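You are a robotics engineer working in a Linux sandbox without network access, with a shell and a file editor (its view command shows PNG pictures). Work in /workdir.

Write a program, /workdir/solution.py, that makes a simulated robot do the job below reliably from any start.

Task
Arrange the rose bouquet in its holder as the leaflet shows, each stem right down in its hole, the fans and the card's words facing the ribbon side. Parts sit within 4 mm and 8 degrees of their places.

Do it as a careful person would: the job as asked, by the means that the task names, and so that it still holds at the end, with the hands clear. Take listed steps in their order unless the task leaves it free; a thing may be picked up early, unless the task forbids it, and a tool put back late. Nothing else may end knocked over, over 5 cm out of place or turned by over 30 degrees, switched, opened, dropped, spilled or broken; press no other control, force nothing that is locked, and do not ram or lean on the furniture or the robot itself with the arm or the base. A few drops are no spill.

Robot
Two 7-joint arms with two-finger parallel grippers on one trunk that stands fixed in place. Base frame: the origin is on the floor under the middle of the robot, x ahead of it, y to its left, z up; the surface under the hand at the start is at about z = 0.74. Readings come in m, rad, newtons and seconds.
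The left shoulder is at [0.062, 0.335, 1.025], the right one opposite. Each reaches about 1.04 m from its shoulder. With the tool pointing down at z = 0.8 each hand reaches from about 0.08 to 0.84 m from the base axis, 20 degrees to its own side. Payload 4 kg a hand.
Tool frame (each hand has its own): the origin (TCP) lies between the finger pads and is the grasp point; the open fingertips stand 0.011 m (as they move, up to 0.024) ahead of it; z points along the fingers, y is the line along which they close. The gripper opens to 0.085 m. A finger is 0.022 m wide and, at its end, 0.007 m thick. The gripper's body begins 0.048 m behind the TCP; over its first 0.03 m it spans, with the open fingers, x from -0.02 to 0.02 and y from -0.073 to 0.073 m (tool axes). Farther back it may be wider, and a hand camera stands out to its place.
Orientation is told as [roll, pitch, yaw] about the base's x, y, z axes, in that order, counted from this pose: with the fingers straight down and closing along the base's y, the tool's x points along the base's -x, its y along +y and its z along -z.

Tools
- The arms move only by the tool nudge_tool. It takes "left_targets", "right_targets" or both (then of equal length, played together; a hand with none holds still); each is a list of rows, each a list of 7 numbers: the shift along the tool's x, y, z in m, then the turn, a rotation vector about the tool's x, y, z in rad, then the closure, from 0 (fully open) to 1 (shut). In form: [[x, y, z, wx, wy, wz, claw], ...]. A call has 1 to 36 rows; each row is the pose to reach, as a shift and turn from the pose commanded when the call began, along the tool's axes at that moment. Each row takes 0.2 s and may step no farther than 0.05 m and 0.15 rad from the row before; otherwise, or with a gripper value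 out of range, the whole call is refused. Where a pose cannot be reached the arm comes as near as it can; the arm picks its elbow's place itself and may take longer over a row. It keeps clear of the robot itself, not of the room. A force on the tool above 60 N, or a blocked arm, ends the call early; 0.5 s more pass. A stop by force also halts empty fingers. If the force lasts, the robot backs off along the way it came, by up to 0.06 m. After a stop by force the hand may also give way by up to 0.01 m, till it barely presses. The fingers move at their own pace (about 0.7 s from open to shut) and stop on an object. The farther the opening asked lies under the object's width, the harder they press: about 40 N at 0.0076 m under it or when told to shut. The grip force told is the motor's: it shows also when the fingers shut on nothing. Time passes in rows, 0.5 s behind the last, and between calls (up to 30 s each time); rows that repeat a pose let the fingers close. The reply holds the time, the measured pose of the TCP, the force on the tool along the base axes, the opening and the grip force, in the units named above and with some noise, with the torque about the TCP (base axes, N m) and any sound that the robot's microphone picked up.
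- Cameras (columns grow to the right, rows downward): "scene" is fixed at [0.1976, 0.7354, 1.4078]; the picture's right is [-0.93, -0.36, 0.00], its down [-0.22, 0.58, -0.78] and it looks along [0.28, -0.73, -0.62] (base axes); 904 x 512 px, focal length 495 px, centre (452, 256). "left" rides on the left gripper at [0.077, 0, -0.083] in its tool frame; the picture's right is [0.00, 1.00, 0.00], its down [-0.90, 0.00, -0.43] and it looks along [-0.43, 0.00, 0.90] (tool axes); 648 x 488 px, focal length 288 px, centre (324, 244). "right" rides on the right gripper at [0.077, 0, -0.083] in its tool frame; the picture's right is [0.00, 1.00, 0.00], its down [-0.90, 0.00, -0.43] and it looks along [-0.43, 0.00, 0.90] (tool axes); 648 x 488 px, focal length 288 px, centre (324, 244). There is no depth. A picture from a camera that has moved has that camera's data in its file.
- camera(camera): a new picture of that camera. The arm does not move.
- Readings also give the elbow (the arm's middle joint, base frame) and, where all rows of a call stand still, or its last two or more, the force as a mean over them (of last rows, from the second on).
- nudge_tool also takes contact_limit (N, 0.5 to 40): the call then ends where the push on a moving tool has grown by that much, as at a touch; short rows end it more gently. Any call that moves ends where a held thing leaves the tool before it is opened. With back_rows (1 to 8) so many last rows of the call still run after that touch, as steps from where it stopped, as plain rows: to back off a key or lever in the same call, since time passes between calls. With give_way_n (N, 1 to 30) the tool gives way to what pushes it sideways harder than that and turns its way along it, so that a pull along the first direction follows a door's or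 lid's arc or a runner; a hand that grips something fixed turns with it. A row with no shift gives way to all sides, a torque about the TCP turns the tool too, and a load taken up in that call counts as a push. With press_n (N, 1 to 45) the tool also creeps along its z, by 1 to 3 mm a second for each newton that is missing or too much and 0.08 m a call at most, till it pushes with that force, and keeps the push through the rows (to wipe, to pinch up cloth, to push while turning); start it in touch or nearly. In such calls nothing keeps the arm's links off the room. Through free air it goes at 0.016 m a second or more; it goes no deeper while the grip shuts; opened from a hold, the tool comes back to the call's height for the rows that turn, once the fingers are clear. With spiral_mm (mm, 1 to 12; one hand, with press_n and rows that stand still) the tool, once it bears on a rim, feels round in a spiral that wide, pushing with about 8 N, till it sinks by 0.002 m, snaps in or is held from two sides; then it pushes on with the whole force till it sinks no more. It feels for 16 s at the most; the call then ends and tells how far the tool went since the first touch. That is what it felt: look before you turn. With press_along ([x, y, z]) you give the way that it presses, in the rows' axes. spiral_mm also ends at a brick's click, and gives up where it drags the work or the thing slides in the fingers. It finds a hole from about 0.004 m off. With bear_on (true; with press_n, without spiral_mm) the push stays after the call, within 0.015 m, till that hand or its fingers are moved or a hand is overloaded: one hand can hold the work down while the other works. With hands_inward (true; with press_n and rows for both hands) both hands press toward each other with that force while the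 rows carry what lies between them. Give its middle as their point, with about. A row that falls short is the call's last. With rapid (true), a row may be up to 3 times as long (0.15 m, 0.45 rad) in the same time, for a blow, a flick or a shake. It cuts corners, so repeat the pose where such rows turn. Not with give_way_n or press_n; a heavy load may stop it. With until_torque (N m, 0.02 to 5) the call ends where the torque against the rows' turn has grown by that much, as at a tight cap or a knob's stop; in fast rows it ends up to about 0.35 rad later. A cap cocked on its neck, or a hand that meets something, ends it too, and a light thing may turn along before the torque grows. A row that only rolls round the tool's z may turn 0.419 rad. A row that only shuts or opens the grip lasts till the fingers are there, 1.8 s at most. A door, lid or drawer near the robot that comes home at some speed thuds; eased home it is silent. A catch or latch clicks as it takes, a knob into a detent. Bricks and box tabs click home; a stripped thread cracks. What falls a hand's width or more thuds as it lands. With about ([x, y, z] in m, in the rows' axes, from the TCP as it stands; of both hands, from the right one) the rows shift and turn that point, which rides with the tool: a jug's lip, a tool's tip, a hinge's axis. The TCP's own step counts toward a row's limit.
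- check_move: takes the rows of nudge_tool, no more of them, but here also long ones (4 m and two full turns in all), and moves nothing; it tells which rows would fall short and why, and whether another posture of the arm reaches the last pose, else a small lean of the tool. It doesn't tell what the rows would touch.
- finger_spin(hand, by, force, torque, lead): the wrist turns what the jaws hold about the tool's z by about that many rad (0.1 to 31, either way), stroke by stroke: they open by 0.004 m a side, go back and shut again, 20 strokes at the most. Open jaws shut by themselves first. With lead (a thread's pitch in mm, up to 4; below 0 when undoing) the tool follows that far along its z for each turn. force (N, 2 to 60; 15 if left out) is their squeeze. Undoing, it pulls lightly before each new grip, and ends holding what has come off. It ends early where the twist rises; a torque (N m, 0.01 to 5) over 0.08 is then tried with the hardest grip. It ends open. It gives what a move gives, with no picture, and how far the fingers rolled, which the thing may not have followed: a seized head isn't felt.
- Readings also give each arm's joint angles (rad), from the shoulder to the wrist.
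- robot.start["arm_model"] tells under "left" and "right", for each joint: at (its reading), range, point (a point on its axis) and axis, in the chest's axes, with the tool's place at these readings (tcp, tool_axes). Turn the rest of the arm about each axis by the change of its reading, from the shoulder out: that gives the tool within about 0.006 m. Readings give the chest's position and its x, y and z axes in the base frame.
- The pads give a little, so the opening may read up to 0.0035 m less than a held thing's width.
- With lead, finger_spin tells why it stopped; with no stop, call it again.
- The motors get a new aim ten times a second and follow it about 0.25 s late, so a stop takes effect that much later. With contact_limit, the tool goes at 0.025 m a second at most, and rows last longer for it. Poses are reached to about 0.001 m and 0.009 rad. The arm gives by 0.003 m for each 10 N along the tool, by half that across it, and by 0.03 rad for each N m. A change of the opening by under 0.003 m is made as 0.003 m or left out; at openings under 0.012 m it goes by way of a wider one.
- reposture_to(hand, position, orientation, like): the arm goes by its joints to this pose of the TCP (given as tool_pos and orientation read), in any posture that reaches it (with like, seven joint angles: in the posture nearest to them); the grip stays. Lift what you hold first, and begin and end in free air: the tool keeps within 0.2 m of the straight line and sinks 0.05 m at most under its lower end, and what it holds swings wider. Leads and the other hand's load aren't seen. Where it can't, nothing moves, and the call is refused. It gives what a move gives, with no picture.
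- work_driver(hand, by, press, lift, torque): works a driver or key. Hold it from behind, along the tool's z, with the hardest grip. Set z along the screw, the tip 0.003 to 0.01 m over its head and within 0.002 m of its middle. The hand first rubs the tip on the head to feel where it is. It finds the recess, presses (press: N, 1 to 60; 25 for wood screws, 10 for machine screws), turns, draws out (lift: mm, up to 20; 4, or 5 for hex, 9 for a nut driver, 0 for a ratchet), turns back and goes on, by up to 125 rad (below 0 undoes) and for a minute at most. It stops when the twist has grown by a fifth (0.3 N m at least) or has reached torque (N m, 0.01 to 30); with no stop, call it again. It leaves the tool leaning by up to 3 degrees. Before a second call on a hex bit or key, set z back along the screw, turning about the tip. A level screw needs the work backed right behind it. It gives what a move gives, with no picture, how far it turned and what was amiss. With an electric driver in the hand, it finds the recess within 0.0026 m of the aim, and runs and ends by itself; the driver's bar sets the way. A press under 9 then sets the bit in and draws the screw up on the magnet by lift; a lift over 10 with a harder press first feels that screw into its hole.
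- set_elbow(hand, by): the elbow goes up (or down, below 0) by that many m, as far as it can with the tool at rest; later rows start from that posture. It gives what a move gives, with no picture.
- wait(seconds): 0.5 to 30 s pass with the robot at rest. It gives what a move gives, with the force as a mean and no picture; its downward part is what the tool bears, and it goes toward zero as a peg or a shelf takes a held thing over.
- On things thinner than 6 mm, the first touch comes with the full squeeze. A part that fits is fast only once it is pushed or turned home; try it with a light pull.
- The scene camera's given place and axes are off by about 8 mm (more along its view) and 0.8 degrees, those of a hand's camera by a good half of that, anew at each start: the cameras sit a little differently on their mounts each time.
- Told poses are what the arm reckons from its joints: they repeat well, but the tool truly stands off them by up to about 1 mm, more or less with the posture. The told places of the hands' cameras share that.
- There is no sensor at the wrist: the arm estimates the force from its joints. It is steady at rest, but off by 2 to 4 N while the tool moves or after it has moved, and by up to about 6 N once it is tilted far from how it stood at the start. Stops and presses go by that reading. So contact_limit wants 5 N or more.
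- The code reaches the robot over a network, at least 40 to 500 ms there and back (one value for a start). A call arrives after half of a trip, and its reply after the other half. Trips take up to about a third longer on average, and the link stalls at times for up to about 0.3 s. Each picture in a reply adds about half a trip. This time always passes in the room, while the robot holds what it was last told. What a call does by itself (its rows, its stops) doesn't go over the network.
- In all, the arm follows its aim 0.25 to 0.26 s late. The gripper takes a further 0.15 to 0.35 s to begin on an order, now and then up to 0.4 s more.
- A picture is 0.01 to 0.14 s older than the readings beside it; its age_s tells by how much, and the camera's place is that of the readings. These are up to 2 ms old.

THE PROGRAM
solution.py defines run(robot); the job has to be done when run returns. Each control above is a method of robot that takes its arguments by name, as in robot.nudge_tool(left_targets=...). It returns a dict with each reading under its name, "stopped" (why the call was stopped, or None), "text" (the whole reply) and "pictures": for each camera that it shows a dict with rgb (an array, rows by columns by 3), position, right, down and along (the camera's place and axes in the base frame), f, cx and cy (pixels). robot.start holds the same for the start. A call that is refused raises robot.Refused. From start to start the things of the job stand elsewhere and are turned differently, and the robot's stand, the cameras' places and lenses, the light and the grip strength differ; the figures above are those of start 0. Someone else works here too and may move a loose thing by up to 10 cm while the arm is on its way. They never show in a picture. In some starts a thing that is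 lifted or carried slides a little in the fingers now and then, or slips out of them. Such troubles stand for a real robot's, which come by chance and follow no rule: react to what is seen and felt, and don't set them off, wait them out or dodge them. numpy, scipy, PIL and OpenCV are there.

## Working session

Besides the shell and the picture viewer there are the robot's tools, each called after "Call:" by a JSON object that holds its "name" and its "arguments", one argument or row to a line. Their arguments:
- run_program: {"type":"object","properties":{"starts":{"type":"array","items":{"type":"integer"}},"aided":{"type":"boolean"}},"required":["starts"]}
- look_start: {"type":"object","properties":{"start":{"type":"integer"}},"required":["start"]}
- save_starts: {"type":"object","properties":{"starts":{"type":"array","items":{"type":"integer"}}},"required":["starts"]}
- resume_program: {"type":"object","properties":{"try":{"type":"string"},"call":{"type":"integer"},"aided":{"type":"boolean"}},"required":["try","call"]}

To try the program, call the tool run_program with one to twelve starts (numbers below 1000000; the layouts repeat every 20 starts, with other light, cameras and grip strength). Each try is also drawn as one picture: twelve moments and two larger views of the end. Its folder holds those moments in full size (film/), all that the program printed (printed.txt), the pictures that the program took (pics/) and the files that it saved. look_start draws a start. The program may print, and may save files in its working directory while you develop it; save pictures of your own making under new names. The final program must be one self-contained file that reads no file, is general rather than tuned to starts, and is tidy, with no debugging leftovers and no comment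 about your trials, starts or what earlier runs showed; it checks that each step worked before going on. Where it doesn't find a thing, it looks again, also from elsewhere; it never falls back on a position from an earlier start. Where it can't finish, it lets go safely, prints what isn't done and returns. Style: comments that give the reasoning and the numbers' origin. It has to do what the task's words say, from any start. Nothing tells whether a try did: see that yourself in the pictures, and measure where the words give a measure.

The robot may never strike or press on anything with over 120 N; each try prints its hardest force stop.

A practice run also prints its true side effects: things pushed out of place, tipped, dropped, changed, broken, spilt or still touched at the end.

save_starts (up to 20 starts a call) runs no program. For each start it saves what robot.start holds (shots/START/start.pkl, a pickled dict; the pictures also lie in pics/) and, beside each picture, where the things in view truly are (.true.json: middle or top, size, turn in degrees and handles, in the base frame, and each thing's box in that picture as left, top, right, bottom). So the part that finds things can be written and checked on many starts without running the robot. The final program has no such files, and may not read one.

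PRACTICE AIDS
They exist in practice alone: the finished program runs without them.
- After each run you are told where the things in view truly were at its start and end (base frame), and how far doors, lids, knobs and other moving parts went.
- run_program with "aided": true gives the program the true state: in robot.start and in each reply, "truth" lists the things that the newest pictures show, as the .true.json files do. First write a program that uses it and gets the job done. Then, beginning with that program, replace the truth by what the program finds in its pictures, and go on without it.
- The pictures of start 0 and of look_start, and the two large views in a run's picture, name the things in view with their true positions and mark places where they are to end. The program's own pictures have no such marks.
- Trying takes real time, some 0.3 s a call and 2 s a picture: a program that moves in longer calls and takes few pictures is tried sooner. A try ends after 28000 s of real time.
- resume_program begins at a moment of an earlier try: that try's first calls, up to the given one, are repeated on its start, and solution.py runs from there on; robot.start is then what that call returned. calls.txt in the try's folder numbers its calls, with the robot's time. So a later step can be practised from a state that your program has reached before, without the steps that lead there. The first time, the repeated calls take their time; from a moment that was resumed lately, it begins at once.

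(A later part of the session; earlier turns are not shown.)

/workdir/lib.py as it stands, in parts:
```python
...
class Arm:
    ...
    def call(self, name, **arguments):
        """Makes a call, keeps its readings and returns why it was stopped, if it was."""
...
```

Call:
{"name": "run_program", "arguments": {
  "starts": [31,33,34,40,41,44],
  "aided": true
}}

```text
start 31: the program ran to its end; ended at 1503 s after 894 calls; force stops 0; side effects: none; picture: runs/018_start31/film.png
truly, at the start (base frame, m): bouquet holder middle [0.374, 0.091, 0.775], turned -5.0 degrees; low foam strip middle [0.271, 0.437, 0.77], turned -92.0 degrees; medium foam strip middle [0.367, 0.443, 0.78], turned -101.0 degrees; tall foam strip middle [0.439, 0.429, 0.79], turned -101.0 degrees; short rose middle [0.298, -0.1, 0.802], turned -90.0 degrees; short rose middle [0.3, -0.18, 0.802], turned -90.0 degrees; short rose middle [0.3, -0.258, 0.802], turned -90.0 degrees; short rose middle [0.375, -0.1, 0.802], turned -90.0 degrees; short rose middle [0.377, -0.18, 0.802], turned -90.0 degrees; short rose middle [0.377, -0.258, 0.802], turned -90.0 degrees; short rose middle [0.452, -0.08, 0.774], turned -10.0 degrees; short rose middle [0.662, -0.116, 0.756], turned -96.0 degrees; short rose middle [0.649, -0.145, 0.759], turned -73.0 degrees; eucalyptus sprig middle [0.525, -0.067, 0.763], turned 94.0 degrees; eucalyptus sprig middle [0.503, -0.405, 0.755], turned -15.0 degrees; card pick middle [0.526, -0.258, 0.828], turned -90.0 degrees
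truly, at the end (base frame, m): bouquet holder middle [0.373, 0.09, 0.775], turned -4.0 degrees; low foam strip middle [0.369, 0.034, 0.768], turned 176.0 degrees; medium foam strip middle [0.761, -0.428, 0.762], turned 87.0 degrees; tall foam strip middle [0.374, 0.132, 0.788], turned 175.0 degrees; short rose middle [0.42, 0.029, 0.808], turned -94.0 degrees; short rose middle [0.319, 0.037, 0.808], turned -66.0 degrees; short rose middle [0.3, -0.258, 0.802], turned -90.0 degrees; short rose middle [0.377, -0.1, 0.802], turned -90.0 degrees; short rose middle [0.368, 0.033, 0.808], turned -77.0 degrees; short rose middle [0.712, -0.348, 0.761], turned 85.0 degrees; short rose middle [0.491, -0.015, 0.794], turned 46.0 degrees; short rose middle [0.721, -0.112, 0.756], turned -95.0 degrees; short rose middle [0.693, -0.294, 0.755], turned 28.0 degrees; eucalyptus sprig middle [0.547, -0.034, 0.755], turned -85.0 degrees; eucalyptus sprig middle [0.503, -0.405, 0.755], turned -15.0 degrees; card pick middle [0.526, -0.259, 0.828], turned -90.0 degrees
403: the red rose in hole 1 of the middle row did not go down
500: the red rose in hole 1 of the middle row did not go down
509: the medium strip is not in its place
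582: no part for the medium strip is to be seen
644: no part for the medium strip is to be seen
706: no part for the medium strip is to be seen
769: no part for the medium strip is to be seen
832: no part for the medium strip is to be seen
894: no part for the medium strip is to be seen
ABORTED
real 722 cpu 102 pics 215

start 33: the program ran to its end; ended at 875 s after 639 calls; force stops 0; side effects: none; picture: runs/018_start33/film.png
truly, at the start (base frame, m): bouquet holder middle [0.428, 0.035, 0.775], turned -161.0 degrees; low foam strip middle [0.348, 0.346, 0.77], turned -100.0 degrees; medium foam strip middle [0.42, 0.333, 0.78], turned -100.0 degrees; tall foam strip middle [0.493, 0.32, 0.79], turned -100.0 degrees; short rose middle [0.317, -0.209, 0.755], turned -36.0 degrees; short rose middle [0.358, -0.318, 0.802], turned -92.0 degrees; short rose middle [0.367, -0.436, 0.76], turned -32.0 degrees; short rose middle [0.388, -0.229, 0.764], turned 9.0 degrees; short rose middle [0.435, -0.32, 0.802], turned -92.0 degrees; short rose middle [0.433, -0.398, 0.802], turned -92.0 degrees; short rose middle [0.514, -0.243, 0.802], turned -92.0 degrees; short rose middle [0.511, -0.321, 0.802], turned -92.0 degrees; short rose middle [0.508, -0.399, 0.802], turned -92.0 degrees; eucalyptus sprig middle [0.568, -0.187, 0.756], turned -10.0 degrees; eucalyptus sprig middle [0.59, -0.323, 0.827], turned -92.0 degrees; card pick middle [0.582, -0.405, 0.828], turned -92.0 degrees
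truly, at the end (base frame, m): bouquet holder middle [0.428, 0.035, 0.775], turned -161.0 degrees; low foam strip middle [0.409, 0.09, 0.768], turned -161.0 degrees; medium foam strip middle [0.419, 0.359, 0.826], turned -19.0 degrees; tall foam strip middle [0.481, 0.399, 0.79], turned -77.0 degrees; short rose middle [0.317, -0.209, 0.755], turned -36.0 degrees; short rose middle [0.358, -0.318, 0.802], turned -92.0 degrees; short rose middle [0.367, -0.436, 0.76], turned -32.0 degrees; short rose middle [0.388, -0.229, 0.764], turned 9.0 degrees; short rose middle [0.435, -0.32, 0.802], turned -92.0 degrees; short rose middle [0.433, -0.398, 0.802], turned -92.0 degrees; short rose middle [0.514, -0.243, 0.802], turned -92.0 degrees; short rose middle [0.511, -0.321, 0.802], turned -92.0 degrees; short rose middle [0.508, -0.399, 0.802], turned -92.0 degrees; eucalyptus sprig middle [0.568, -0.187, 0.756], turned -10.0 degrees; eucalyptus sprig middle [0.59, -0.323, 0.827], turned -92.0 degrees; card pick middle [0.582, -0.405, 0.828], turned -92.0 degrees
137: a part slipped out of the fingers
207: no part for the medium strip is to be seen
279: no part for the medium strip is to be seen
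351: no part for the medium strip is to be seen
422: no part for the medium strip is to be seen
493: no part for the medium strip is to be seen
564: no part for the medium strip is to be seen
566: a part slipped out of the fingers
639: no part for the medium strip is to be seen
ABORTED
real 486 cpu 68 pics 195

start 34: the program ran to its end; ended at 684 s after 425 calls; force stops 0; side effects: none; picture: runs/018_start34/film.png
truly, at the start (base frame, m): bouquet holder middle [0.481, 0.008, 0.775], turned -89.0 degrees; low foam strip middle [0.326, 0.237, 0.77], turned 83.0 degrees; medium foam strip middle [0.413, 0.315, 0.78], turned -90.0 degrees; tall foam strip middle [0.487, 0.316, 0.79], turned -90.0 degrees; short rose middle [0.356, -0.181, 0.766], turned 108.0 degrees; short rose middle [0.35, -0.28, 0.802], turned -90.0 degrees; short rose middle [0.35, -0.358, 0.802], turned -90.0 degrees; short rose middle [0.461, -0.142, 0.756], turned -58.0 degrees; short rose middle [0.427, -0.28, 0.802], turned -90.0 degrees; short rose middle [0.453, -0.413, 0.756], turned -82.0 degrees; short rose middle [0.504, -0.2, 0.802], turned -90.0 degrees; short rose middle [0.503, -0.278, 0.802], turned -90.0 degrees; short rose middle [0.522, -0.399, 0.768], turned 149.0 degrees; eucalyptus sprig middle [0.659, -0.213, 0.755], turned 29.0 degrees; eucalyptus sprig middle [0.682, -0.377, 0.755], turned 165.0 degrees; card pick middle [0.576, -0.36, 0.828], turned -90.0 degrees
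truly, at the end (base frame, m): bouquet holder middle [0.481, 0.008, 0.775], turned -89.0 degrees; low foam strip middle [0.424, 0.007, 0.768], turned 91.0 degrees; medium foam strip middle [0.473, 0.008, 0.778], turned -89.0 degrees; tall foam strip middle [0.521, 0.009, 0.788], turned -89.0 degrees; short rose middle [0.483, -0.606, 0.755], turned 171.0 degrees; short rose middle [0.422, 0.06, 0.808], turned -57.0 degrees; short rose middle [0.424, 0.006, 0.808], turned -29.0 degrees; short rose middle [0.461, -0.142, 0.756], turned -58.0 degrees; short rose middle [0.427, -0.28, 0.802], turned -90.0 degrees; short rose middle [0.453, -0.413, 0.756], turned -82.0 degrees; short rose middle [0.504, -0.2, 0.802], turned -90.0 degrees; short rose middle [0.503, -0.278, 0.802], turned -90.0 degrees; short rose middle [0.522, -0.399, 0.768], turned 149.0 degrees; eucalyptus sprig middle [0.659, -0.213, 0.755], turned 29.0 degrees; eucalyptus sprig middle [0.682, -0.377, 0.755], turned 165.0 degrees; card pick middle [0.576, -0.36, 0.828], turned -90.0 degrees
195: no part for the medium strip is to be seen
411: no clear way for the right arm
413: no clear way for the right arm
415: no clear way for the right arm
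417: no clear way for the right arm
419: no clear way for the right arm
421: no clear way for the right arm
423: no clear way for the right arm
425: no clear way for the right arm
ABORTED
real 354 cpu 82 pics 94

start 40: the program ran to its end; ended at 896 s after 453 calls; force stops 0; side effects: bouquet white2 is still touched; picture: runs/018_start40/film.png
truly, at the start (base frame, m): bouquet holder middle [0.446, 0.008, 0.775], turned 178.0 degrees; low foam strip middle [0.357, 0.318, 0.77], turned 93.0 degrees; medium foam strip middle [0.433, 0.273, 0.78], turned -92.0 degrees; tall foam strip middle [0.507, 0.271, 0.79], turned -92.0 degrees; short rose middle [0.348, -0.201, 0.802], turned -90.0 degrees; short rose middle [0.35, -0.28, 0.802], turned -90.0 degrees; short rose middle [0.35, -0.358, 0.802], turned -90.0 degrees; short rose middle [0.491, -0.09, 0.794], turned -10.0 degrees; short rose middle [0.427, -0.28, 0.802], turned -90.0 degrees; short rose middle [0.438, -0.402, 0.763], turned 116.0 degrees; short rose middle [0.509, -0.15, 0.756], turned -45.0 degrees; short rose middle [0.503, -0.279, 0.802], turned -90.0 degrees; short rose middle [0.545, -0.335, 0.786], turned 94.0 degrees; eucalyptus sprig middle [0.589, -0.175, 0.766], turned 55.0 degrees; eucalyptus sprig middle [0.582, -0.276, 0.827], turned -92.0 degrees; card pick middle [0.576, -0.36, 0.828], turned -90.0 degrees
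truly, at the end (base frame, m): bouquet holder middle [0.445, 0.009, 0.775], turned 179.0 degrees; low foam strip middle [0.455, 0.069, 0.787], turned -179.0 degrees; medium foam strip middle [0.445, 0.016, 0.778], turned -1.0 degrees; tall foam strip middle [0.445, -0.032, 0.788], turned -2.0 degrees; short rose middle [0.5, 0.081, 0.832], turned -73.0 degrees; short rose middle [0.397, 0.079, 0.817], turned -35.0 degrees; short rose middle [0.448, 0.066, 0.897], turned -34.0 degrees; short rose middle [0.491, -0.09, 0.794], turned -10.0 degrees; short rose middle [0.427, -0.28, 0.802], turned -90.0 degrees; short rose middle [0.438, -0.402, 0.763], turned 116.0 degrees; short rose middle [0.509, -0.15, 0.756], turned -45.0 degrees; short rose middle [0.503, -0.279, 0.802], turned -90.0 degrees; short rose middle [0.545, -0.335, 0.786], turned 94.0 degrees; eucalyptus sprig middle [0.589, -0.175, 0.766], turned 54.0 degrees; eucalyptus sprig middle [0.582, -0.276, 0.827], turned -92.0 degrees; card pick middle [0.576, -0.36, 0.828], turned -90.0 degrees
414: the white rose in hole 2 of the front row did not go down
423: the pink rose in hole 1 of the front row is not in its place
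441: the white rose in hole 2 of the front row did not go down
443: no clear way for the right arm
445: no clear way for the right arm
447: no clear way for the right arm
449: no clear way for the right arm
451: no clear way for the right arm
453: no clear way for the right arm
ABORTED
real 454 cpu 80 pics 81

start 41: the program ran to its end; ended at 1500 s after 897 calls; force stops 0; side effects: none; picture: runs/018_start41/film.png
truly, at the start (base frame, m): bouquet holder middle [0.531, -0.079, 0.775], turned -110.0 degrees; low foam strip middle [0.388, 0.252, 0.77], turned -104.0 degrees; medium foam strip middle [0.459, 0.234, 0.78], turned -104.0 degrees; tall foam strip middle [0.531, 0.215, 0.79], turned -104.0 degrees; short rose middle [0.361, -0.294, 0.757], turned -156.0 degrees; short rose middle [0.399, -0.41, 0.802], turned -87.0 degrees; short rose middle [0.421, -0.478, 0.787], turned 126.0 degrees; short rose middle [0.466, -0.289, 0.766], turned 67.0 degrees; short rose middle [0.507, -0.363, 0.785], turned 6.0 degrees; short rose middle [0.534, -0.468, 0.783], turned -52.0 degrees; short rose middle [0.576, -0.232, 0.758], turned -35.0 degrees; short rose middle [0.558, -0.4, 0.802], turned -85.0 degrees; short rose middle [0.561, -0.481, 0.802], turned -87.0 degrees; eucalyptus sprig middle [0.623, -0.255, 0.755], turned 92.0 degrees; eucalyptus sprig middle [0.692, -0.305, 0.755], turned -27.0 degrees; card pick middle [0.633, -0.477, 0.828], turned -87.0 degrees
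truly, at the end (base frame, m): bouquet holder middle [0.531, -0.08, 0.775], turned -110.0 degrees; low foam strip middle [0.476, -0.062, 0.768], turned -110.0 degrees; medium foam strip middle [0.523, -0.079, 0.778], turned 70.0 degrees; tall foam strip middle [0.569, -0.094, 0.788], turned 70.0 degrees; short rose middle [0.495, -0.014, 0.808], turned -110.0 degrees; short rose middle [0.46, -0.11, 0.808], turned -52.0 degrees; short rose middle [0.475, -0.062, 0.808], turned 174.0 degrees; short rose middle [0.45, -0.683, 0.755], turned -60.0 degrees; short rose middle [0.53, -0.055, 0.828], turned 88.0 degrees; short rose middle [0.534, -0.468, 0.783], turned -52.0 degrees; short rose middle [0.576, -0.232, 0.758], turned -35.0 degrees; short rose middle [0.549, -0.004, 0.828], turned -43.0 degrees; short rose middle [0.497, -0.153, 0.828], turned -80.0 degrees; eucalyptus sprig middle [0.623, -0.255, 0.755], turned 92.0 degrees; eucalyptus sprig middle [0.692, -0.305, 0.755], turned -27.0 degrees; card pick middle [0.633, -0.477, 0.828], turned -87.0 degrees
130: the low strip did not go down
171: the low strip did not go down
184: a part slipped out of the fingers
250: no part for the low strip is to be seen
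554: the white rose is no longer where it was seen
574: the white rose is no longer where it was seen
858: the white rose is no longer where it was seen
878: the white rose is no longer where it was seen
897: the white rose is no longer where it was seen
ABORTED
real 721 cpu 113 pics 181

start 44: the program ran to its end; ended at 967 s after 587 calls; force stops 0; side effects: bouquet pink0 is still touched; picture: runs/018_start44/film.png
truly, at the start (base frame, m): bouquet holder middle [0.388, -0.081, 0.775], turned -163.0 degrees; low foam strip middle [0.307, 0.232, 0.77], turned -95.0 degrees; medium foam strip middle [0.381, 0.226, 0.78], turned -95.0 degrees; tall foam strip middle [0.455, 0.219, 0.79], turned -95.0 degrees; short rose middle [0.254, -0.284, 0.755], turned -20.0 degrees; short rose middle [0.3, -0.38, 0.802], turned -90.0 degrees; short rose middle [0.282, -0.508, 0.755], turned 126.0 degrees; short rose middle [0.378, -0.267, 0.768], turned 123.0 degrees; short rose middle [0.377, -0.38, 0.802], turned -90.0 degrees; short rose middle [0.377, -0.458, 0.802], turned -90.0 degrees; short rose middle [0.49, -0.324, 0.763], turned 170.0 degrees; short rose middle [0.453, -0.378, 0.802], turned -90.0 degrees; short rose middle [0.472, -0.513, 0.755], turned 81.0 degrees; eucalyptus sprig middle [0.586, -0.5, 0.755], turned -22.0 degrees; eucalyptus sprig middle [0.532, -0.378, 0.827], turned -90.0 degrees; card pick middle [0.526, -0.46, 0.828], turned -90.0 degrees
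truly, at the end (base frame, m): bouquet holder middle [0.388, -0.081, 0.775], turned -163.0 degrees; low foam strip middle [0.372, -0.025, 0.768], turned 17.0 degrees; medium foam strip middle [0.386, -0.072, 0.778], turned 17.0 degrees; tall foam strip middle [0.401, -0.119, 0.788], turned 17.0 degrees; short rose middle [0.253, -0.284, 0.826], turned -20.0 degrees; short rose middle [0.32, -0.039, 0.808], turned -29.0 degrees; short rose middle [0.282, -0.508, 0.755], turned 126.0 degrees; short rose middle [0.444, -0.679, 0.755], turned 166.0 degrees; short rose middle [0.373, -0.025, 0.808], turned -108.0 degrees; short rose middle [0.322, -0.709, 0.755], turned -2.0 degrees; short rose middle [0.49, -0.324, 0.763], turned 170.0 degrees; short rose middle [0.453, -0.378, 0.802], turned -90.0 degrees; short rose middle [0.472, -0.513, 0.755], turned 81.0 degrees; eucalyptus sprig middle [0.586, -0.5, 0.755], turned -22.0 degrees; eucalyptus sprig middle [0.532, -0.378, 0.827], turned -90.0 degrees; card pick middle [0.526, -0.46, 0.828], turned -90.0 degrees
180: a part slipped out of the fingers
244: no part for the tall strip is to be seen
312: no clear way for the right arm
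494: no part for the pink rose in hole 1 of the front row can be gripped
579: no clear way for the right arm
581: no clear way for the right arm
583: no clear way for the right arm
585: no clear way for the right arm
587: no clear way for the right arm
ABORTED
real 468 cpu 104 pics 132
```

```bash
cd /workdir && cat > tr.sh <<'EOF'
#!/bin/bash
# tr.sh RUN from to : trace lines between two call numbers
awk -v a=$2 -v b=$3 '{ if ($1 ~ /^[0-9]+$/) c=$1; if (c>=a && c<=b) print }' runs/$1/trace.txt | sed 's/   */ /g' | cut -c1-${4:-170}
EOF
chmod +x tr.sh; ./tr.sh 018_start31 118 175 | grep -v repos; echo; ./tr.sh 018_start31 325 372 | grep -v repos | head -50
```

```text
 126 211.1 > take_stock pics [120, 123, 126]
 126 211.1 < take_stock 15 loose
 mediu@[0.368 0.444 0.78 ] t0 s0.90 err[ 0.6 1.2 -0.2] tt0
 tall @[0.44 0.43 0.79] t0 s0.86 err[1.2 0.5 0.1] tt0 [0.1s]
 126 211.1 > choose 1
 126 211.1 < choose left mediu@[0.368 0.444 0.78 ] t0 s0.90 err[ 0.6 1.2 -0.2] tt0 slant 0 w0.044 cost 0.1 -> medium strip [0.6s]
 126 211.1 > pick medium strip [0.3676 0.4442 0.8195]
 127 213.7 l nudge [0.382 0.4316 0.976 ] F [-1. 0.4 -1. ] w54.1 g0 
 131 219.3 < still_there True 0.77 mediu@[0.368 0.444 0.78 ] t0 s0.90 err[ 0.6 1.2 -0.2] tt0 [0.1s]
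 132 223.2 l nudge 6.0 [0.3674 0.4439 0.8309] F [-0.1 -1.1 -0.9] w54.1 g0 
 133 225.6 l nudge 6.0 [0.3682 0.444 0.8193] F [ 0.4 -0.9 -0.8] w54.1 g0 
 135 229.7 l nudge [0.368 0.4443 0.8206] F [-0.9 -1.7 3.2] w25.0 g42 
 136 233.7 > seat medium strip goal [0.3737 0.0835 0.81 ]
 139 241.1 l nudge 6.0 [0.3739 0.0845 0.8742] F [-0.7 -0.2 0.4] w25.0 g42 
 140 242.3 l nudge 6.0 [0.3736 0.0837 0.8746] F [-0.2 -1. 0.7] w25.0 g42 
 142 247.6 l nudge 6.0 [0.3734 0.083 0.856 ] F [-1.1 -1.5 -0.5] w25.0 g42 
 143 252.8 l nudge 8.0 [0.374 0.083 0.819] F [0.1 0.6 1. ] w25.0 g42 stopped in row 22 (left hand): the force on the tool changed by as muc
 144 254.0 > let_go off [ 0.2 -0.6 2.1] mm
 145 255.8 l nudge [0.3744 0.0836 0.8199] F [-0.3 -0.4 0.6] w49.6 g0 
 146 258.7 > choose 1
 146 258.7 < choose left tall @[0.44 0.43 0.79] t0 s0.86 err[1.2 0.5 0.1] tt0 slant 0 w0.044 cost 0.9 -> tall strip [0.5s]
 146 258.7 > inspect left
 156 275.2 > follow_holder pics [149, 152, 156]
 156 275.2 < follow_holder moved False [0.1s]
 156 275.2 < measure_holes holde@[0.375 0.091 0.775] t0 s0.56 err[ 0.5 0.3 -0. ] tt0 3:[-0.2 0.2] 4:[-0.2 0.1] 5:[-0.2 0.2] 6:[0.8 1. ] 7:[0.8 1. ] 8:[0.7 0.9] 9:[0.8 0.9
 156 275.2 > look_closely left tall @[0.44 0.43 0.79] t0 s0.86 err[1.2 0.5 0.1] tt0
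 166 290.4 > take_stock pics [159, 163, 166]
 166 290.4 < take_stock 14 loose
 tall @[0.44 0.43 0.79] t0 s0.90 err[ 1.1 0.6 -0. ] tt0
 fan@[0.513 0.47 0.843] t2 s0.84 [0.1s]
 166 290.4 > choose 1
 166 290.4 < choose left tall @[0.44 0.43 0.79] t0 s0.90 err[ 1.1 0.6 -0. ] tt0 slant 0 w0.044 cost 0.9 -> tall strip [0.5s]
 166 290.4 > pick tall strip [0.4322 0.3904 0.8396]
 167 293.4 l nudge [0.4455 0.4483 0.9971] F [-1.4 -2.4 0.7] w53.8 g0 
 171 296.7 < still_there True 0.75 tall @[0.44 0.43 0.79] t0 s0.90 err[ 1.1 0.6 -0. ] tt0 [0.1s]
 172 300.6 l nudge 6.0 [0.4318 0.3897 0.8519] F [-0.8 -0.5 1. ] w53.8 g0 
 173 302.9 l nudge 6.0 [0.4321 0.3903 0.8393] F [-1. -0.4 0.6] w53.8 g0 
 175 306.8 l nudge [0.4324 0.3907 0.8404] F [-0.5 -0.5 2.7] w25.0 g42 

 325 616.7 r nudge 6.0 [ 0.379 -0.1766 0.8626] F [-0.1 -1.4 -0.2] w50.9 g0 
 326 619.2 r nudge 6.0 [ 0.3798 -0.1771 0.8497] F [-0.4 -0.6 -0.1] w50.9 g0 
 328 622.2 r nudge [ 0.3799 -0.1771 0.8498] F [-0.6 -0.8 0.1] w41.3 g43 
 329 626.0 > gauge 
 341 648.3 < find_held 0.93 pics [335, 337, 339, 341] [0.1s]
 341 648.3 < gauge tip [2. 0.1 0.5] tilt [ 0.8 -0.1] white@[ 0.44 -0.259 0.913] t1 s0.00 err[-0.5 0.2 1. ] tt1 [0.7s]
 341 648.3 > seat white rose in hole 2 of the front row goal [0.3705 0.0353 0.752 ]
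 346 662.2 r nudge 6.0 [0.3738 0.0363 0.8986] F [ 0.4 -1.7 -0.3] w41.3 g43 
 347 663.4 r nudge 6.0 [0.3735 0.0366 0.8991] F [ 0.1 -1.7 -0.2] w41.3 g42 
 349 668.7 r nudge 6.0 [0.3735 0.0369 0.8801] F [ 0.4 -2.6 0.4] w41.3 g43 
 350 673.1 r nudge 8.0 [0.3736 0.0367 0.8553] F [ 0.3 -3.1 0.7] w41.3 g44 stopped in row 18 (right hand): the force on the tool changed by as mu
 351 674.3 > let_go off [0.1 0.2 2.8] mm
 352 676.0 r nudge [0.3736 0.0369 0.8564] F [ 0.3 -2.7 0.1] w47.4 g0 
 353 679.0 > choose 6
 353 679.0 < choose right red r@[ 0.377 -0.257 0.802] t2 s0.90 err[ 0.3 0.5 -0. ] tt2 slant 0 w0.041 cost 0.4 -> red rose in hole 1 of the middle row [4.3s]
 353 679.0 > inspect right
 364 701.7 > follow_holder pics [357, 360, 364]
 364 701.7 < follow_holder moved False [0.1s]
 364 701.7 < measure_holes holde@[0.374 0.091 0.775] t0 s0.56 err[-0.4 0.2 0. ] tt0 6:[1.1 0.9] 7:[1.1 1. ] 8:[1.1 1.1] 9:[1.2 1. ] 10:[-1.3 0.4] 11:[-1.2 0.6] 12:[-1.3 0
 364 701.7 > look_closely right red r@[ 0.377 -0.257 0.802] t2 s0.90 err[ 0.3 0.5 -0. ] tt2
```

View /workdir/runs/018_start31/film.png

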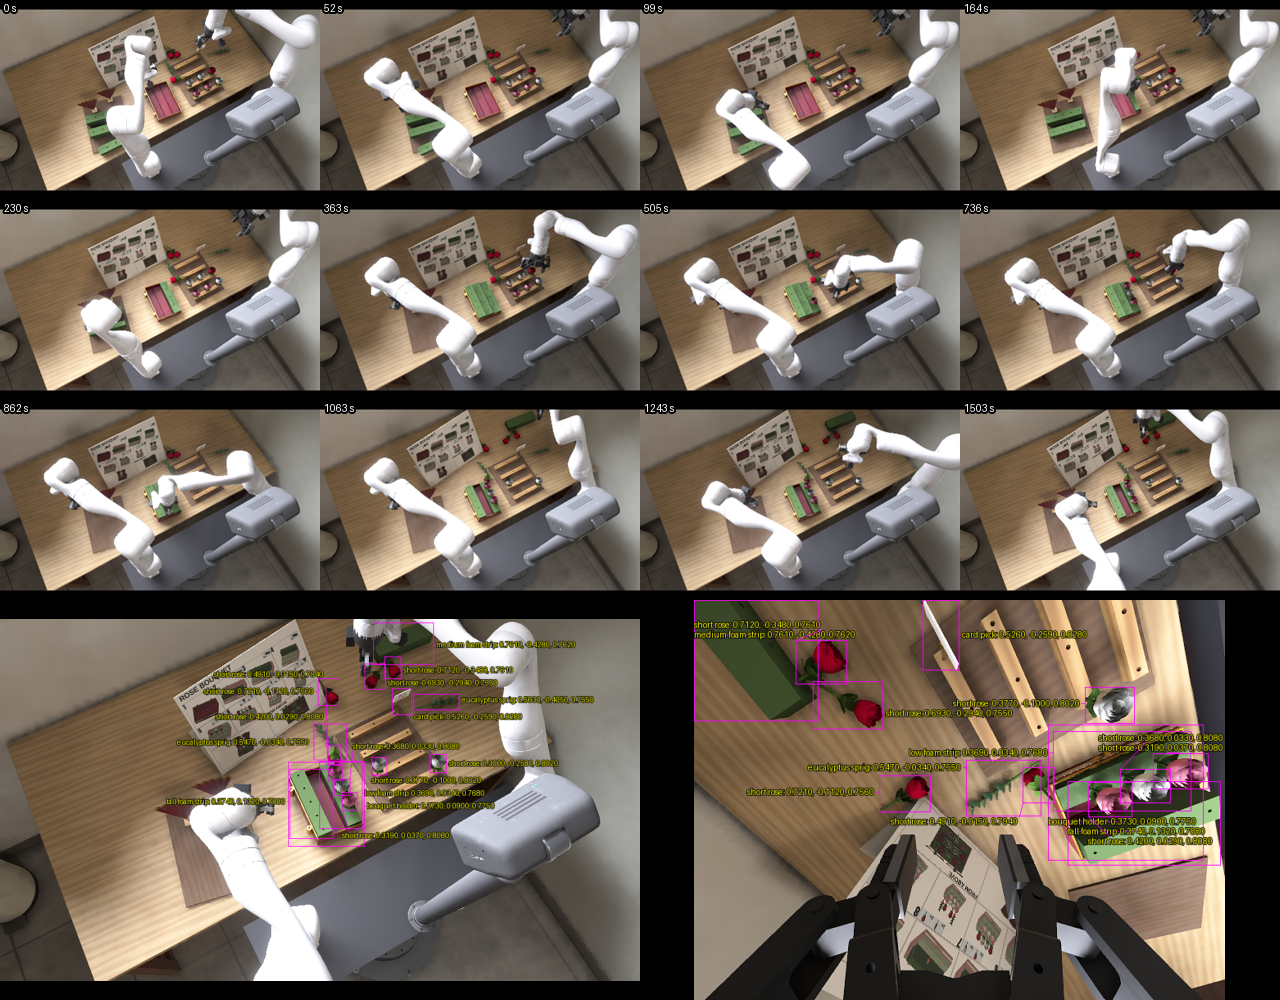

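```bash
cd /workdir && ./tr.sh 018_start31 388 436 150| grep -v repos | sed 's/stopped in row/STOP/; s/(right hand): the force on the tool changed.*//' | head -44; echo; ./tr.sh 018_start40 372 423 150| grep -v repos | sed 's/stopped in row/STOP/; s/(right hand): the force on the tool changed.*//' | tail -22
```

```text
 396 764.5 < find_held 0.93 pics [390, 392, 394, 396] [0.1s]
 396 764.5 < gauge tip [ 0.6 -2. 19.7] tilt [4. 6.4] red r@[ 0.362 -0.198 0.89 ] t8 s0.00 err[ 4.9 0.3 19.1] tt0 [0.7s]
 396 764.5 > seat red rose in hole 1 of the middle row goal [0.2964 0.0902 0.772 ]
 402 779.0 r nudge 6.0 [0.2896 0.0975 0.9103] F [ 0.2 -1.7 0.7] w41.3 g43 STOP 10 
 403 781.4 ! SETBACK seat the red rose in hole 1 of the middle row did not go down
 403 781.4 PRINT the red rose in hole 1 of the middle row did not go down
 403 781.4 > inspect right
 412 795.1 > follow_holder pics [406, 409, 412]
 412 795.1 < follow_holder moved False [0.1s]
 412 795.1 < measure_holes holde@[0.374 0.092 0.775] t0 s0.56 err[-0.4 0.5 0. ] tt0 6:[1.1 0.3] 7:[1.2 0.5] 8:[1.3 0.7] 9:[1.4 0.7] 10:[-1.4 -0.1] 11:
 412 795.1 > gauge 
 424 816.2 < find_held 0.91 pics [418, 420, 422, 424] [0.1s]
 424 816.2 < gauge tip [ 0. -0.2 10.5] tilt [2.9 2.8] red r@[ 0.357 -0.194 0.882] t4 s0.00 err[-0.2 2.6 10.4] tt0 [0.6s]
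 424 816.2 > seat red rose in hole 1 of the middle row goal [0.2963 0.0902 0.772 ]
 431 833.2 r nudge 6.0 [0.2937 0.0957 0.9092] F [ 0.6 -2.2 0.9] w41.3 g43 
 432 834.4 r nudge 6.0 [0.2941 0.0959 0.9079] F [ 0.1 -2. 0.7] w41.3 g43 
 434 839.7 r nudge 6.0 [0.294 0.0957 0.8896] F [-0.5 -0.8 0.7] w41.3 g42 
 435 843.0 r nudge 8.0 [0.2938 0.0963 0.8748] F [-0.9 -1.1 1.9] w41.3 g43 STOP 12 

 387 749.5 r nudge 8.0 [0.4483 0.0719 0.8687] F [-0.3 -3.2 0.9] w40.4 g36 STOP 5 
 390 757.2 r nudge 6.0 [0.4462 0.0724 0.8716] F [ 0.5 -1.6 1.5] w40.4 g36 
 391 759.2 r nudge 8.0 [0.4464 0.0723 0.8687] F [ 0.2 -2.2 2. ] w40.4 g36 STOP 6 
 394 766.7 r nudge 6.0 [0.4432 0.0713 0.8712] F [ 0.2 -0.2 1.8] w40.4 g36 
 395 768.8 r nudge 8.0 [0.4448 0.0711 0.8681] F [1. 0. 2.4] w40.4 g36 STOP 7 
 398 776.5 r nudge 6.0 [0.4429 0.0685 0.8713] F [1.9 2.6 2.7] w40.4 g36 
 399 778.8 r nudge 8.0 [0.444 0.0693 0.8681] F [1.1 1.7 2.5] w40.4 g36 STOP 8 
 402 786.5 r nudge 6.0 [0.4442 0.0658 0.8712] F [-2.2 2.5 1.6] w40.4 g35 
 403 788.5 r nudge 8.0 [0.444 0.067 0.8681] F [-1.4 1.8 3.3] w40.4 g36 STOP 6 
 406 796.0 r nudge 6.0 [0.446 0.0651 0.8727] F [-1.3 2.7 2.8] w40.4 g36 
 407 798.1 r nudge 8.0 [0.4459 0.065 0.8684] F [-0.6 3. 1.7] w40.4 g36 STOP 7 
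 410 805.4 r nudge 6.0 [0.4479 0.0645 0.876 ] F [-1.3 1.1 0.9] w40.4 g35 STOP 16 
 413 812.2 r nudge 6.0 [0.4495 0.0665 0.8762] F [-3.4 -0.5 1.4] w40.4 g36 STOP 15 
 414 815.5 ! SETBACK seat the white rose in hole 2 of the front row did not go down
 414 815.5 PRINT the white rose in hole 2 of the front row did not go down
 414 815.5 > inspect right
 423 829.4 > follow_holder pics [417, 420, 423]
 423 829.4 < follow_holder moved False [0.1s]
 423 829.4 < measure_holes holde@[0.445 0.009 0.775] t0 s0.62 err[ 0.2 0.2 -0. ] tt0 6:[-0.4 0.9] 7:[-0.5 0.7] 8:[-0.5 0.4] 9:[-0.5 0.3] 10:[-1.8 -0. 
 423 829.4 ! SETBACK inspect the pink rose in hole 1 of the front row is not in its place
 423 829.4 PRINT the pink rose in hole 1 of the front row is not in its place
 423 829.4 > gauge 
```

```bash
cd /workdir && sed -i 's/| cut -c1/| grep -v repos | sed "s\/stopped in row\/STOP\/; s\/(.* hand): the force on the tool changed.*\/\/" | cut -c1/' tr.sh && ./tr.sh 018_start40 322 352 150 | tail -22; cat > pics.py <<'EOF'
"""pics.py RUN call... [-c x0,y0,x1,y1] [-n cols] [-s scale]: montage of the pictures of these calls -> tmp/a.png"""
import sys,glob,cv2,numpy as np
a=sys.argv[1:]; opt={}
for f in ('-c','-n','-s'):
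    if f in a: i=a.index(f); opt[f]=a[i+1]; del a[i:i+2]
ims=[]
run=a[0]
for c in a[1:]:
    if 'start' in c: run=c; continue
    calls=[l.split() for l in open(f'/workdir/runs/{run}/calls.txt')]
    n=sum(1 for l in calls if l[0].isdigit() and int(l[0])<=int(c) and 'camera' in l)
    fs=[f for f in sorted(glob.glob(f'/workdir/runs/{run}/pics/*.png')) if not f.split('/')[-1].startswith('000')]
    im=cv2.imread(fs[n-1])
    if '-c' in opt: x0,y0,x1,y1=map(int,opt['-c'].split(',')); im=im[y0:y1,x0:x1]
    s=float(opt.get('-s',1)); im=cv2.resize(im,None,fx=s,fy=s,interpolation=cv2.INTER_CUBIC if s>1 else cv2.INTER_AREA)
    cv2.putText(im,c,(3,14),0,0.5,(0,255,255)); ims.append(im)
n=int(opt.get('-n',4)); ims+=[ims[0]*0]*(-len(ims)%n)
cv2.imwrite('/workdir/tmp/a.png',np.vstack([np.hstack(ims[i:i+n]) for i in range(0,len(ims),n)]))
EOF
ls runs/018_start31/pics | head -8; python3 pics.py 018_start31 390 392 394 396 418 420 422 424 -c 200,60,450,300
```

```text
 323 604.4 < still_there True 0.69 white@[ 0.35 -0.358 0.802] t2 s0.82 err[-0.1 0.1 -0. ] tt2 [0.1s]
 324 608.2 r nudge 6.0 [ 0.3522 -0.3587 0.8615] F [-1.9 0.5 1.6] w51.2 g0 
 325 610.6 r nudge 6.0 [ 0.3516 -0.359 0.8503] F [-1.4 1.2 0.2] w51.2 g0 
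 327 614.0 r nudge [ 0.3518 -0.3591 0.8506] F [-1.4 1.2 0.2] w40.8 g36 
 328 617.9 > gauge 
 342 641.5 < find_held 0.91 pics [336, 338, 340, 342] [0.1s]
 342 641.5 < gauge tip [ 1.2 -0.5 8.7] tilt [-2.4 2.6] white@[ 0.354 -0.205 0.88 ] t3 s0.00 err[-17.9 -4.1 1.4] tt0 [0.7s]
 342 641.5 > seat white rose in hole 2 of the front row goal [0.4505 0.0657 0.752 ]
 347 655.5 r nudge 6.0 [0.4471 0.0682 0.8902] F [-1.7 -1.2 0.9] w40.4 g36 
 348 656.7 r nudge 6.0 [0.4467 0.0686 0.8905] F [-0.8 -0.7 0.8] w40.4 g35 
 350 662.3 r nudge 6.0 [0.4475 0.0693 0.8712] F [-2.7 -1.1 2.6] w40.4 g36 
 351 664.1 r nudge 8.0 [0.4474 0.0685 0.8684] F [-2.9 -1.3 3.4] w40.4 g35 STOP 5 
000_left.json
000_left.png
000_right.json
000_right.png
000_scene.json
000_scene.png
010_right.json
010_right.png
```

View /workdir/tmp/a.png

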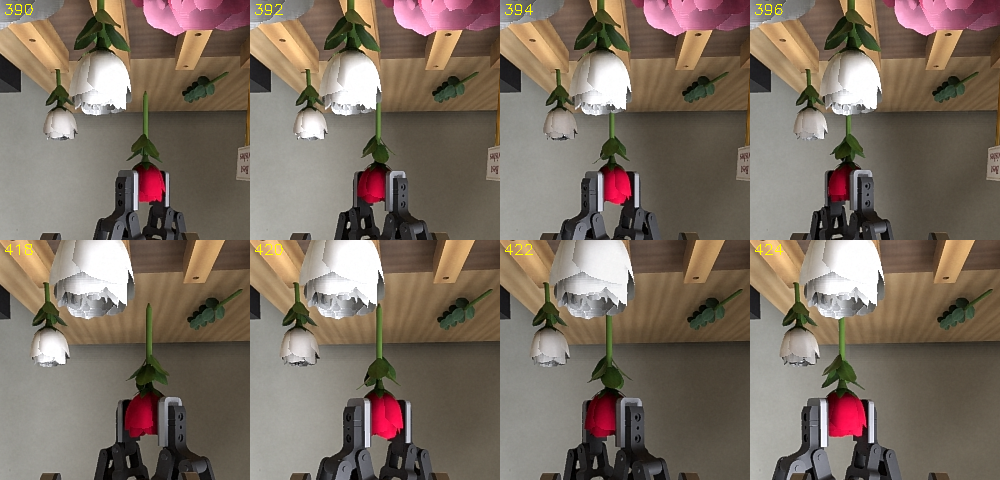

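```bash
cd /workdir && ./tr.sh 018_start34 112 195 190 | head -24; echo; ./tr.sh 018_start34 385 413 170 | tail -14; echo; ./tr.sh 018_start44 300 330 170 | head -14; echo;  ./tr.sh 018_start44 572 581 170 | head -10
```

```text
 116 174.4 > follow_holder pics [109, 112, 116]
 116 174.4 < follow_holder moved False [0.1s]
 116 174.4 < measure_holes holde@[0.479 0.009 0.775] t0 s0.46 err[-1.9 1.3 0. ] tt0 3:[0.7 0.3] 4:[0.3 0.3] 5:[-0.3 0.3] 15:[0.7 0. ] 16:[-0.7 0. ] [0.1s]
 116 174.4 > look_closely left mediu@[0.321 0.212 0.76 ] t0 s0.44 err[ -92.2 -103.5 -20.5] tt0
 125 185.8 > take_stock pics [119, 122, 125]
 125 185.8 < take_stock 16 loose
 mediu@[0.321 0.212 0.76 ] t0 s0.00 err[ -92.2 -103.5 -20.5] tt0 [0.1s]
 125 185.8 > look_closely left mediu@[0.321 0.212 0.76 ] t0 s0.00 err[ -92.2 -103.5 -20.5] tt0
 134 198.8 > take_stock pics [128, 131, 134]
 134 198.8 < take_stock 16 loose
 mediu@[0.321 0.212 0.76 ] t0 s0.00 err[ -92.2 -103.5 -20.5] tt0 [0.1s]
 134 198.8 > choose 0
 134 198.8 < choose None [0.0s]
 134 198.8 > survey_table 
 195 252.3 > take_stock pics [137, 140, 143, 146, 149, 152, 155, 158, 162, 165, 168, 171, 174, 177, 180, 183, 186, 189, 192, 195]
 195 252.3 < take_stock 16 loose
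 mediu@[0.411 0.315 0.779] t0 s0.84 err[-1.6 0.2 -0.7] tt0
 tall @[0.485 0.316 0.789] t0 s0.83 err[-1.7 -0.2 -1. ] tt0
 fan@[0.549 0.37 0.843] t1 s0.93
 fan@[0.586 0.261 0.843] t3 s0.93
 card@[ 0.577 -0.359 0.828] t4 s0.91 err[ 0.8 0.7 -0.2] tt3
 eucal@[ 0.659 -0.212 0.753] t94 s0.85 err[-0.3 1.1 -1.7] tt92
 eucal@[ 0.685 -0.371 0.751] t94 s0.75 err[ 2.7 5.9 -3.7] tt92
 red r@[ 0.503 -0.278 0.802] t1 s0.89 err[ 0.1 0.2 -0. ] tt2

 408 651.9 r nudge [ 0.5038 -0.5725 0.7822] F [-0.7 2.3 0.8] w47.6 g1 
 409 654.9 > choose 1
 409 654.9 < choose right pink @[ 0.493 -0.607 0.758] t77 s1.00 err[ 39.6 -193.6 2.5] tt85 slant -40 w0.041 cost 1.3 -> pink rose in hole 3 of the front row [1.4s]
 409 654.9 > inspect right
 411 658.2 ! SETBACK inspect no clear way for the right arm
 411 658.2 PRINT no clear way for the right arm
 411 658.2 > choose 1
 411 658.2 < choose right pink @[ 0.493 -0.607 0.758] t77 s1.00 err[ 39.6 -193.6 2.5] tt85 slant -40 w0.041 cost 1.3 -> pink rose in hole 3 of the front row [1.3s]
 411 658.2 > inspect right
 413 661.9 ! SETBACK inspect no clear way for the right arm
 413 661.9 PRINT no clear way for the right arm
 413 661.9 > choose 1
 413 661.9 < choose right pink @[ 0.493 -0.607 0.758] t77 s1.00 err[ 39.6 -193.6 2.5] tt85 slant -40 w0.041 cost 1.3 -> pink rose in hole 3 of the front row [1.3s]
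 413 661.9 > inspect right

 309 478.1 > take_stock pics [303, 306, 309]
 309 478.1 < take_stock 14 loose
 fan@[ 0.289 -0.374 0.842] t18 s0.48
 red r@[ 0.452 -0.376 0.802] t1 s0.91 err[-1. 1.7 -0. ] tt2
 red r@[ 0.376 -0.456 0.802] t2 s0.88 err[-0.9 2. -0. ] tt2
 white@[ 0.376 -0.378 0.802] t2 s0.84 err[-0.7 1.8 -0. ] tt2
 pink @[ 0.299 -0.378 0.802] t3 s0.82 err[-0.9 1.5 -0.1] tt2 [0.2s]
 309 478.1 > choose 2
 309 478.1 < choose right white@[ 0.376 -0.378 0.802] t2 s0.84 err[-0.7 1.8 -0. ] tt2 slant 0 w0.041 cost 0.0 -> white rose in hole 2 of the front row [2.5s]
 309 478.1 > pick white rose [ 0.3782 -0.3789 0.8499]
 310 482.9 r nudge [ 0.3364 -0.4172 0.9971] F [ 0. -1.2 0.7] w51.1 g0 
 312 484.5 ! SETBACK pick no clear way for the right arm
 312 484.5 PRINT no clear way for the right arm
 312 484.5 > choose 5

 572 937.7 < still_there True 0.58 pink @[ 0.252 -0.283 0.755] t82 s0.90 err[-1.8 0.5 -0.5] tt83 [0.1s]
 573 941.4 r nudge 6.0 [ 0.242 -0.3086 0.7837] F [ 1.6 0.9 -0.5] w50.8 g0 
 574 943.7 r nudge 6.0 [ 0.2399 -0.313 0.7735] F [ 0.1 0.6 -0.7] w50.8 g0 
 576 946.6 r nudge [ 0.24 -0.3129 0.7735] F [ 0.2 0.5 -1.1] w41.0 g35 
 577 950.2 > lay_down 
 579 952.7 ! SETBACK lay_down no clear way for the right arm
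 579 952.7 PRINT no clear way for the right arm
 579 952.7 > lay_down 
 581 956.4 ! SETBACK lay_down no clear way for the right arm
 581 956.4 PRINT no clear way for the right arm
```

```bash
cd /workdir && ./tr.sh 018_start33 130 140 190; echo; ./tr.sh 018_start41 92 112 130 | head -16; ./tr.sh 018_start41 172 186 130; ./tr.sh 018_start41 250 250 150 | grep -i low; echo; ./tr.sh 018_start44 174 181 150; ./tr.sh 018_start44 244 244 150 | grep tall; ./tr.sh 018_start41 545 600 150 | grep -E "still|choose r"
```

```text
 133 220.2 < still_there True 0.77 mediu@[0.421 0.332 0.779] t0 s0.87 err[ 0.7 -0.8 -1.5] tt0 [0.1s]
 134 224.4 l nudge 6.0 [0.4199 0.3325 0.8302] F [-0.2 -1.9 -0.9] w53.6 g0 
 135 226.8 l nudge 6.0 [0.4209 0.3323 0.8177] F [-1. -2.7 -0.1] w53.6 g0 
 137 229.7 ! SETBACK pick a part slipped out of the fingers
 137 229.7 PRINT a part slipped out of the fingers
 137 229.7 > look_closely left mediu@[0.421 0.332 0.779] t0 s0.00 err[ 0.7 -0.8 -1.5] tt0
 139 233.8 l nudge [0.4024 0.3383 0.9746] F [-0.4 -2. -2.6] w25.3 g36 

 92 118.6 l nudge 6.0 [0.3874 0.2513 0.8108] F [0.3 0.4 0.9] w54.3 g0 
 93 120.7 l nudge 6.0 [0.387 0.2513 0.7981] F [0.8 0.5 1.1] w54.3 g0 
 95 123.8 l nudge [0.3873 0.2508 0.7992] F [-0.5 -0.1 3.2] w26.0 g26 
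 96 127.6 > seat low strip goal [ 0.4769 -0.0592 0.79 ]
 101 138.2 l nudge 6.0 [ 0.4767 -0.0587 0.8411] F [-0.7 -0.6 1.2] w26.0 g26 
 102 139.2 l nudge 6.0 [ 0.4772 -0.0592 0.8423] F [-0.1 -1. 1.9] w26.0 g25 
 104 144.1 l nudge 6.0 [ 0.477 -0.0573 0.8232] F [0.9 2. 3.1] w26.0 g26 
 105 146.6 l nudge 8.0 [ 0.478 -0.0567 0.8131] F [1.2 2. 2.1] w26.0 g26 STOP 9 
 108 153.9 l nudge 6.0 [ 0.4789 -0.0587 0.8226] F [-0.7 -0.2 0.4] w26.0 g26 
 109 156.2 l nudge 8.0 [ 0.479 -0.0594 0.815 ] F [-0.6 -0.3 2.2] w26.0 g25 STOP 9 
 112 163.4 l nudge 6.0 [ 0.4769 -0.0582 0.8224] F [1.3 0.1 1.3] w26.0 g26 
 182 312.1 > follow_holder pics [175, 178, 182]
 182 312.1 < follow_holder moved False [0.1s]
 182 312.1 < measure_holes holde@[ 0.53 -0.081 0.775] t0 s0.52 err[-0.6 -0.5 0. ] tt0 15:[ 0.2 -0. ] 16:[-0.2 -0. ] [0.1s]
 182 312.1 > seat low strip goal [ 0.4769 -0.0609 0.79 ]
 184 314.0 ! SETBACK seat a part slipped out of the fingers
 184 314.0 PRINT a part slipped out of the fingers
 185 315.1 l wait [ 0.4878 -0.073 0.9313] F [-0.6 0.3 0.4] w0.0 g21 
 186 316.1 l wait [ 0.4878 -0.073 0.9314] F [-0.6 0.3 0.4] w0.0 g21 
 NEW low s@[ 0.488 -0.076 0.789] t10 s0.80 err[-0.8 -1.9 -0.3] tt11 [2.5s]
 250 376.4 PRINT no part for the low strip is to be seen
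 250 376.4 < choose right low s@[ 0.488 -0.076 0.789] t10 s0.80 err[-0.8 -1.9 -0.3] tt11 slant 0 w0.044 cost 1.0 -> low strip [0.6s]

 174 279.9 l nudge 6.0 [0.4532 0.2191 0.8505] F [-0.2 -0.4 1.4] w54.0 g0 
 175 282.2 l nudge 6.0 [0.4536 0.2197 0.8395] F [ 0. -0.1 0.8] w54.0 g0 
 177 285.7 l nudge [0.4542 0.2199 0.8405] F [ 0.2 -0.4 3.1] w25.2 g34 
 178 289.3 > seat tall strip goal [ 0.3991 -0.119 0.83 ]
 180 291.6 ! SETBACK seat a part slipped out of the fingers
 180 291.6 PRINT a part slipped out of the fingers
 181 292.7 l wait [0.4478 0.1219 0.9625] F [ 0.2 -0.1 -0.4] w0.0 g28 
 NEW tall @[0.436 0.159 0.789] t0 s0.92 err[-0.9 1.2 -1.2] tt0
 244 354.8 PRINT no part for the tall strip is to be seen
 244 354.8 < choose left tall @[0.436 0.159 0.789] t0 s0.92 err[-0.9 1.2 -1.2] tt0 slant 0 w0.044 cost 0.1 -> tall strip [0.8s]
 549 905.4 < choose right white@[ 0.449 -0.683 0.755] t81 s0.88 err[-1.9 -0.2 0.3] tt83 slant 30 w0.041 cost 1.8 -> white rose in hole 2 of the front 
 554 911.8 < still_there False -0.20 white@[ 0.449 -0.683 0.755] t81 s0.88 err[-1.9 -0.2 0.3] tt83 [0.1s]
 567 930.4 < choose right white@[ 0.449 -0.683 0.756] t80 s0.90 err[-1.7 -0.3 1.3] tt83 slant 30 w0.041 cost 1.7 -> white rose in hole 2 of the front 
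 574 940.8 < still_there False -0.26 white@[ 0.449 -0.683 0.756] t80 s0.90 err[-1.7 -0.3 1.3] tt83 [0.1s]
 586 955.9 < choose right white@[ 0.45 -0.683 0.756] t80 s0.89 err[-1.5 -0.1 1.1] tt83 slant 40 w0.041 cost 1.8 -> white rose in hole 2 of the front r
 593 966.5 < still_there True 0.05 white@[ 0.45 -0.683 0.756] t80 s0.89 err[-1.5 -0.1 1.1] tt83 [0.1s]
```

```bash
cd /workdir && sed -n 134,141p runs/018_start33/calls.txt; awk '$1>=135 && $1<=146' runs/018_start33/trace.txt | cut -c1-150 | head; awk '$1>=560 && $1<=570' runs/018_start33/trace.txt | grep -v "@" | cut -c1-150 | head -6; grep camera runs/018_start33/calls.txt | awk '$1>130 && $1<150'; python3 pics.py 018_start33 133 141 144 018_start41 100 116 119 -n 3 -s 0.7; grep camera runs/018_start41/calls.txt | awk '$1>88 && $1<186 {printf $1" "}'
```

```text
134 224.4 s nudge_tool
135 226.8 s nudge_tool
136 228.0 s nudge_tool
137 229.7 s nudge_tool
138 230.3 s check_move
139 233.8 s nudge_tool
140 236.5 s reposture_to
141 236.8 s camera
 135  226.8      l nudge 6.0 [0.4209 0.3323 0.8177] F [-1.  -2.7 -0.1] w53.6 g0 
 137  229.7   ! SETBACK pick a part slipped out of the fingers
 137  229.7  PRINT a part slipped out of the fingers
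 137  229.7  > look_closely left mediu@[0.421 0.332 0.779] t0 s0.00 err[ 0.7 -0.8 -1.5] tt0
 139  233.8      l nudge  [0.4024 0.3383 0.9746] F [-0.4 -2.  -2.6] w25.3 g36 
 140  236.5      l repos  [0.4024 0.3375 0.9745] F [ 0.  -2.2 -2.8] w25.3 g35 
 564  774.7   > take_stock pics [505, 508, 511, 514, 517, 520, 523, 526, 529, 532, 535, 539, 542, 545, 548, 551, 555, 558, 561, 564]
 564  774.7   < take_stock 16 loose
 564  774.7  PRINT no part for the medium strip is to be seen
 566  780.8   ! SETBACK look_closely a part slipped out of the fingers
 566  780.8  PRINT a part slipped out of the fingers
133 220.7 s camera
141 236.8 s camera
144 241.6 s camera
147 246.7 s camera
91 133 136 139 175 178 182 
```

```bash
cd /workdir && ./tr.sh 018_start41 70 91 170 | grep -E "measure|still|low s"; ./tr.sh 018_start41 112 172 110 | grep -E "STOP|measure|>" | head -24; python3 pics.py 018_start41 91 133 136 139 175 178 -n 3 -s 0.8
```

```text
 77 97.7 < measure_holes holde@[ 0.53 -0.079 0.775] t0 s0.52 err[-0.6 0. 0. ] tt0 15:[ 0.2 -0. ] 16:[-0.2 -0. ] [0.1s]
 77 97.7 > look_closely left low s@[0.387 0.251 0.77 ] t0 s0.95 err[-0.9 -0.7 -0.1] tt0
 low s@[0.387 0.251 0.769] t0 s0.90 err[-1. -0.8 -1. ] tt0
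 86 109.5 < choose left low s@[0.387 0.251 0.769] t0 s0.90 err[-1. -0.8 -1. ] tt0 slant 0 w0.044 cost 0.4 -> low strip [0.7s]
 86 109.5 > pick low strip [0.387 0.2513 0.7987]
 91 115.2 < still_there True 0.77 low s@[0.387 0.251 0.769] t0 s0.90 err[-1. -0.8 -1. ] tt0 [0.1s]
 113 165.8 l nudge 8.0 [ 0.4773 -0.0581 0.8141] F [-0.6 0.3 1.4] w26.0 g26 STOP 9 
 117 175.4 l nudge 8.0 [ 0.4767 -0.0575 0.814 ] F [-0.5 -2. 0.9] w26.0 g26 STOP 10 
 121 185.0 l nudge 8.0 [ 0.4751 -0.0589 0.8146] F [-2.3 -0.2 1.6] w26.0 g26 STOP 9 
 125 194.5 l nudge 8.0 [ 0.4768 -0.0608 0.8151] F [-0.9 -0.5 0.5] w26.0 g26 STOP 9 
 129 204.0 l nudge 8.0 [ 0.4777 -0.0601 0.8148] F [-0.3 -1. 2. ] w26.0 g26 STOP 9 
 130 207.9 > inspect left
 139 218.8 > follow_holder pics [133, 136, 139]
 139 218.8 < measure_holes holde@[ 0.53 -0.08 0.775] t0 s0.52 err[-0.6 -0.4 0. ] tt0 15:[ 0.1 -0. ] 16:[-0.1 -
 139 218.8 > seat low strip goal [ 0.4768 -0.0608 0.79 ]
 146 235.1 l nudge 8.0 [ 0.4768 -0.0614 0.8148] F [-0.5 0.5 1.3] w26.0 g25 STOP 9 
 150 244.6 l nudge 8.0 [ 0.4781 -0.061 0.815 ] F [-0.2 -1.5 1.3] w26.0 g26 STOP 9 
 154 254.0 l nudge 8.0 [ 0.4778 -0.0597 0.8146] F [-1. -0.6 0.4] w26.0 g26 STOP 9 
 158 263.7 l nudge 8.0 [ 0.4758 -0.0597 0.8147] F [0.1 0.6 1.1] w26.0 g26 STOP 9 
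 162 273.4 l nudge 8.0 [ 0.4758 -0.0605 0.8145] F [-1.1 0.6 2.1] w26.0 g26 STOP 9 
 166 283.1 l nudge 8.0 [ 0.4762 -0.0617 0.8149] F [-0.7 0.5 0.4] w26.0 g26 STOP 9 
 170 292.6 l nudge 8.0 [ 0.4775 -0.0615 0.815 ] F [-1.9 -0.6 1.8] w26.0 g26 STOP 9 
 171 296.4 > inspect left
```

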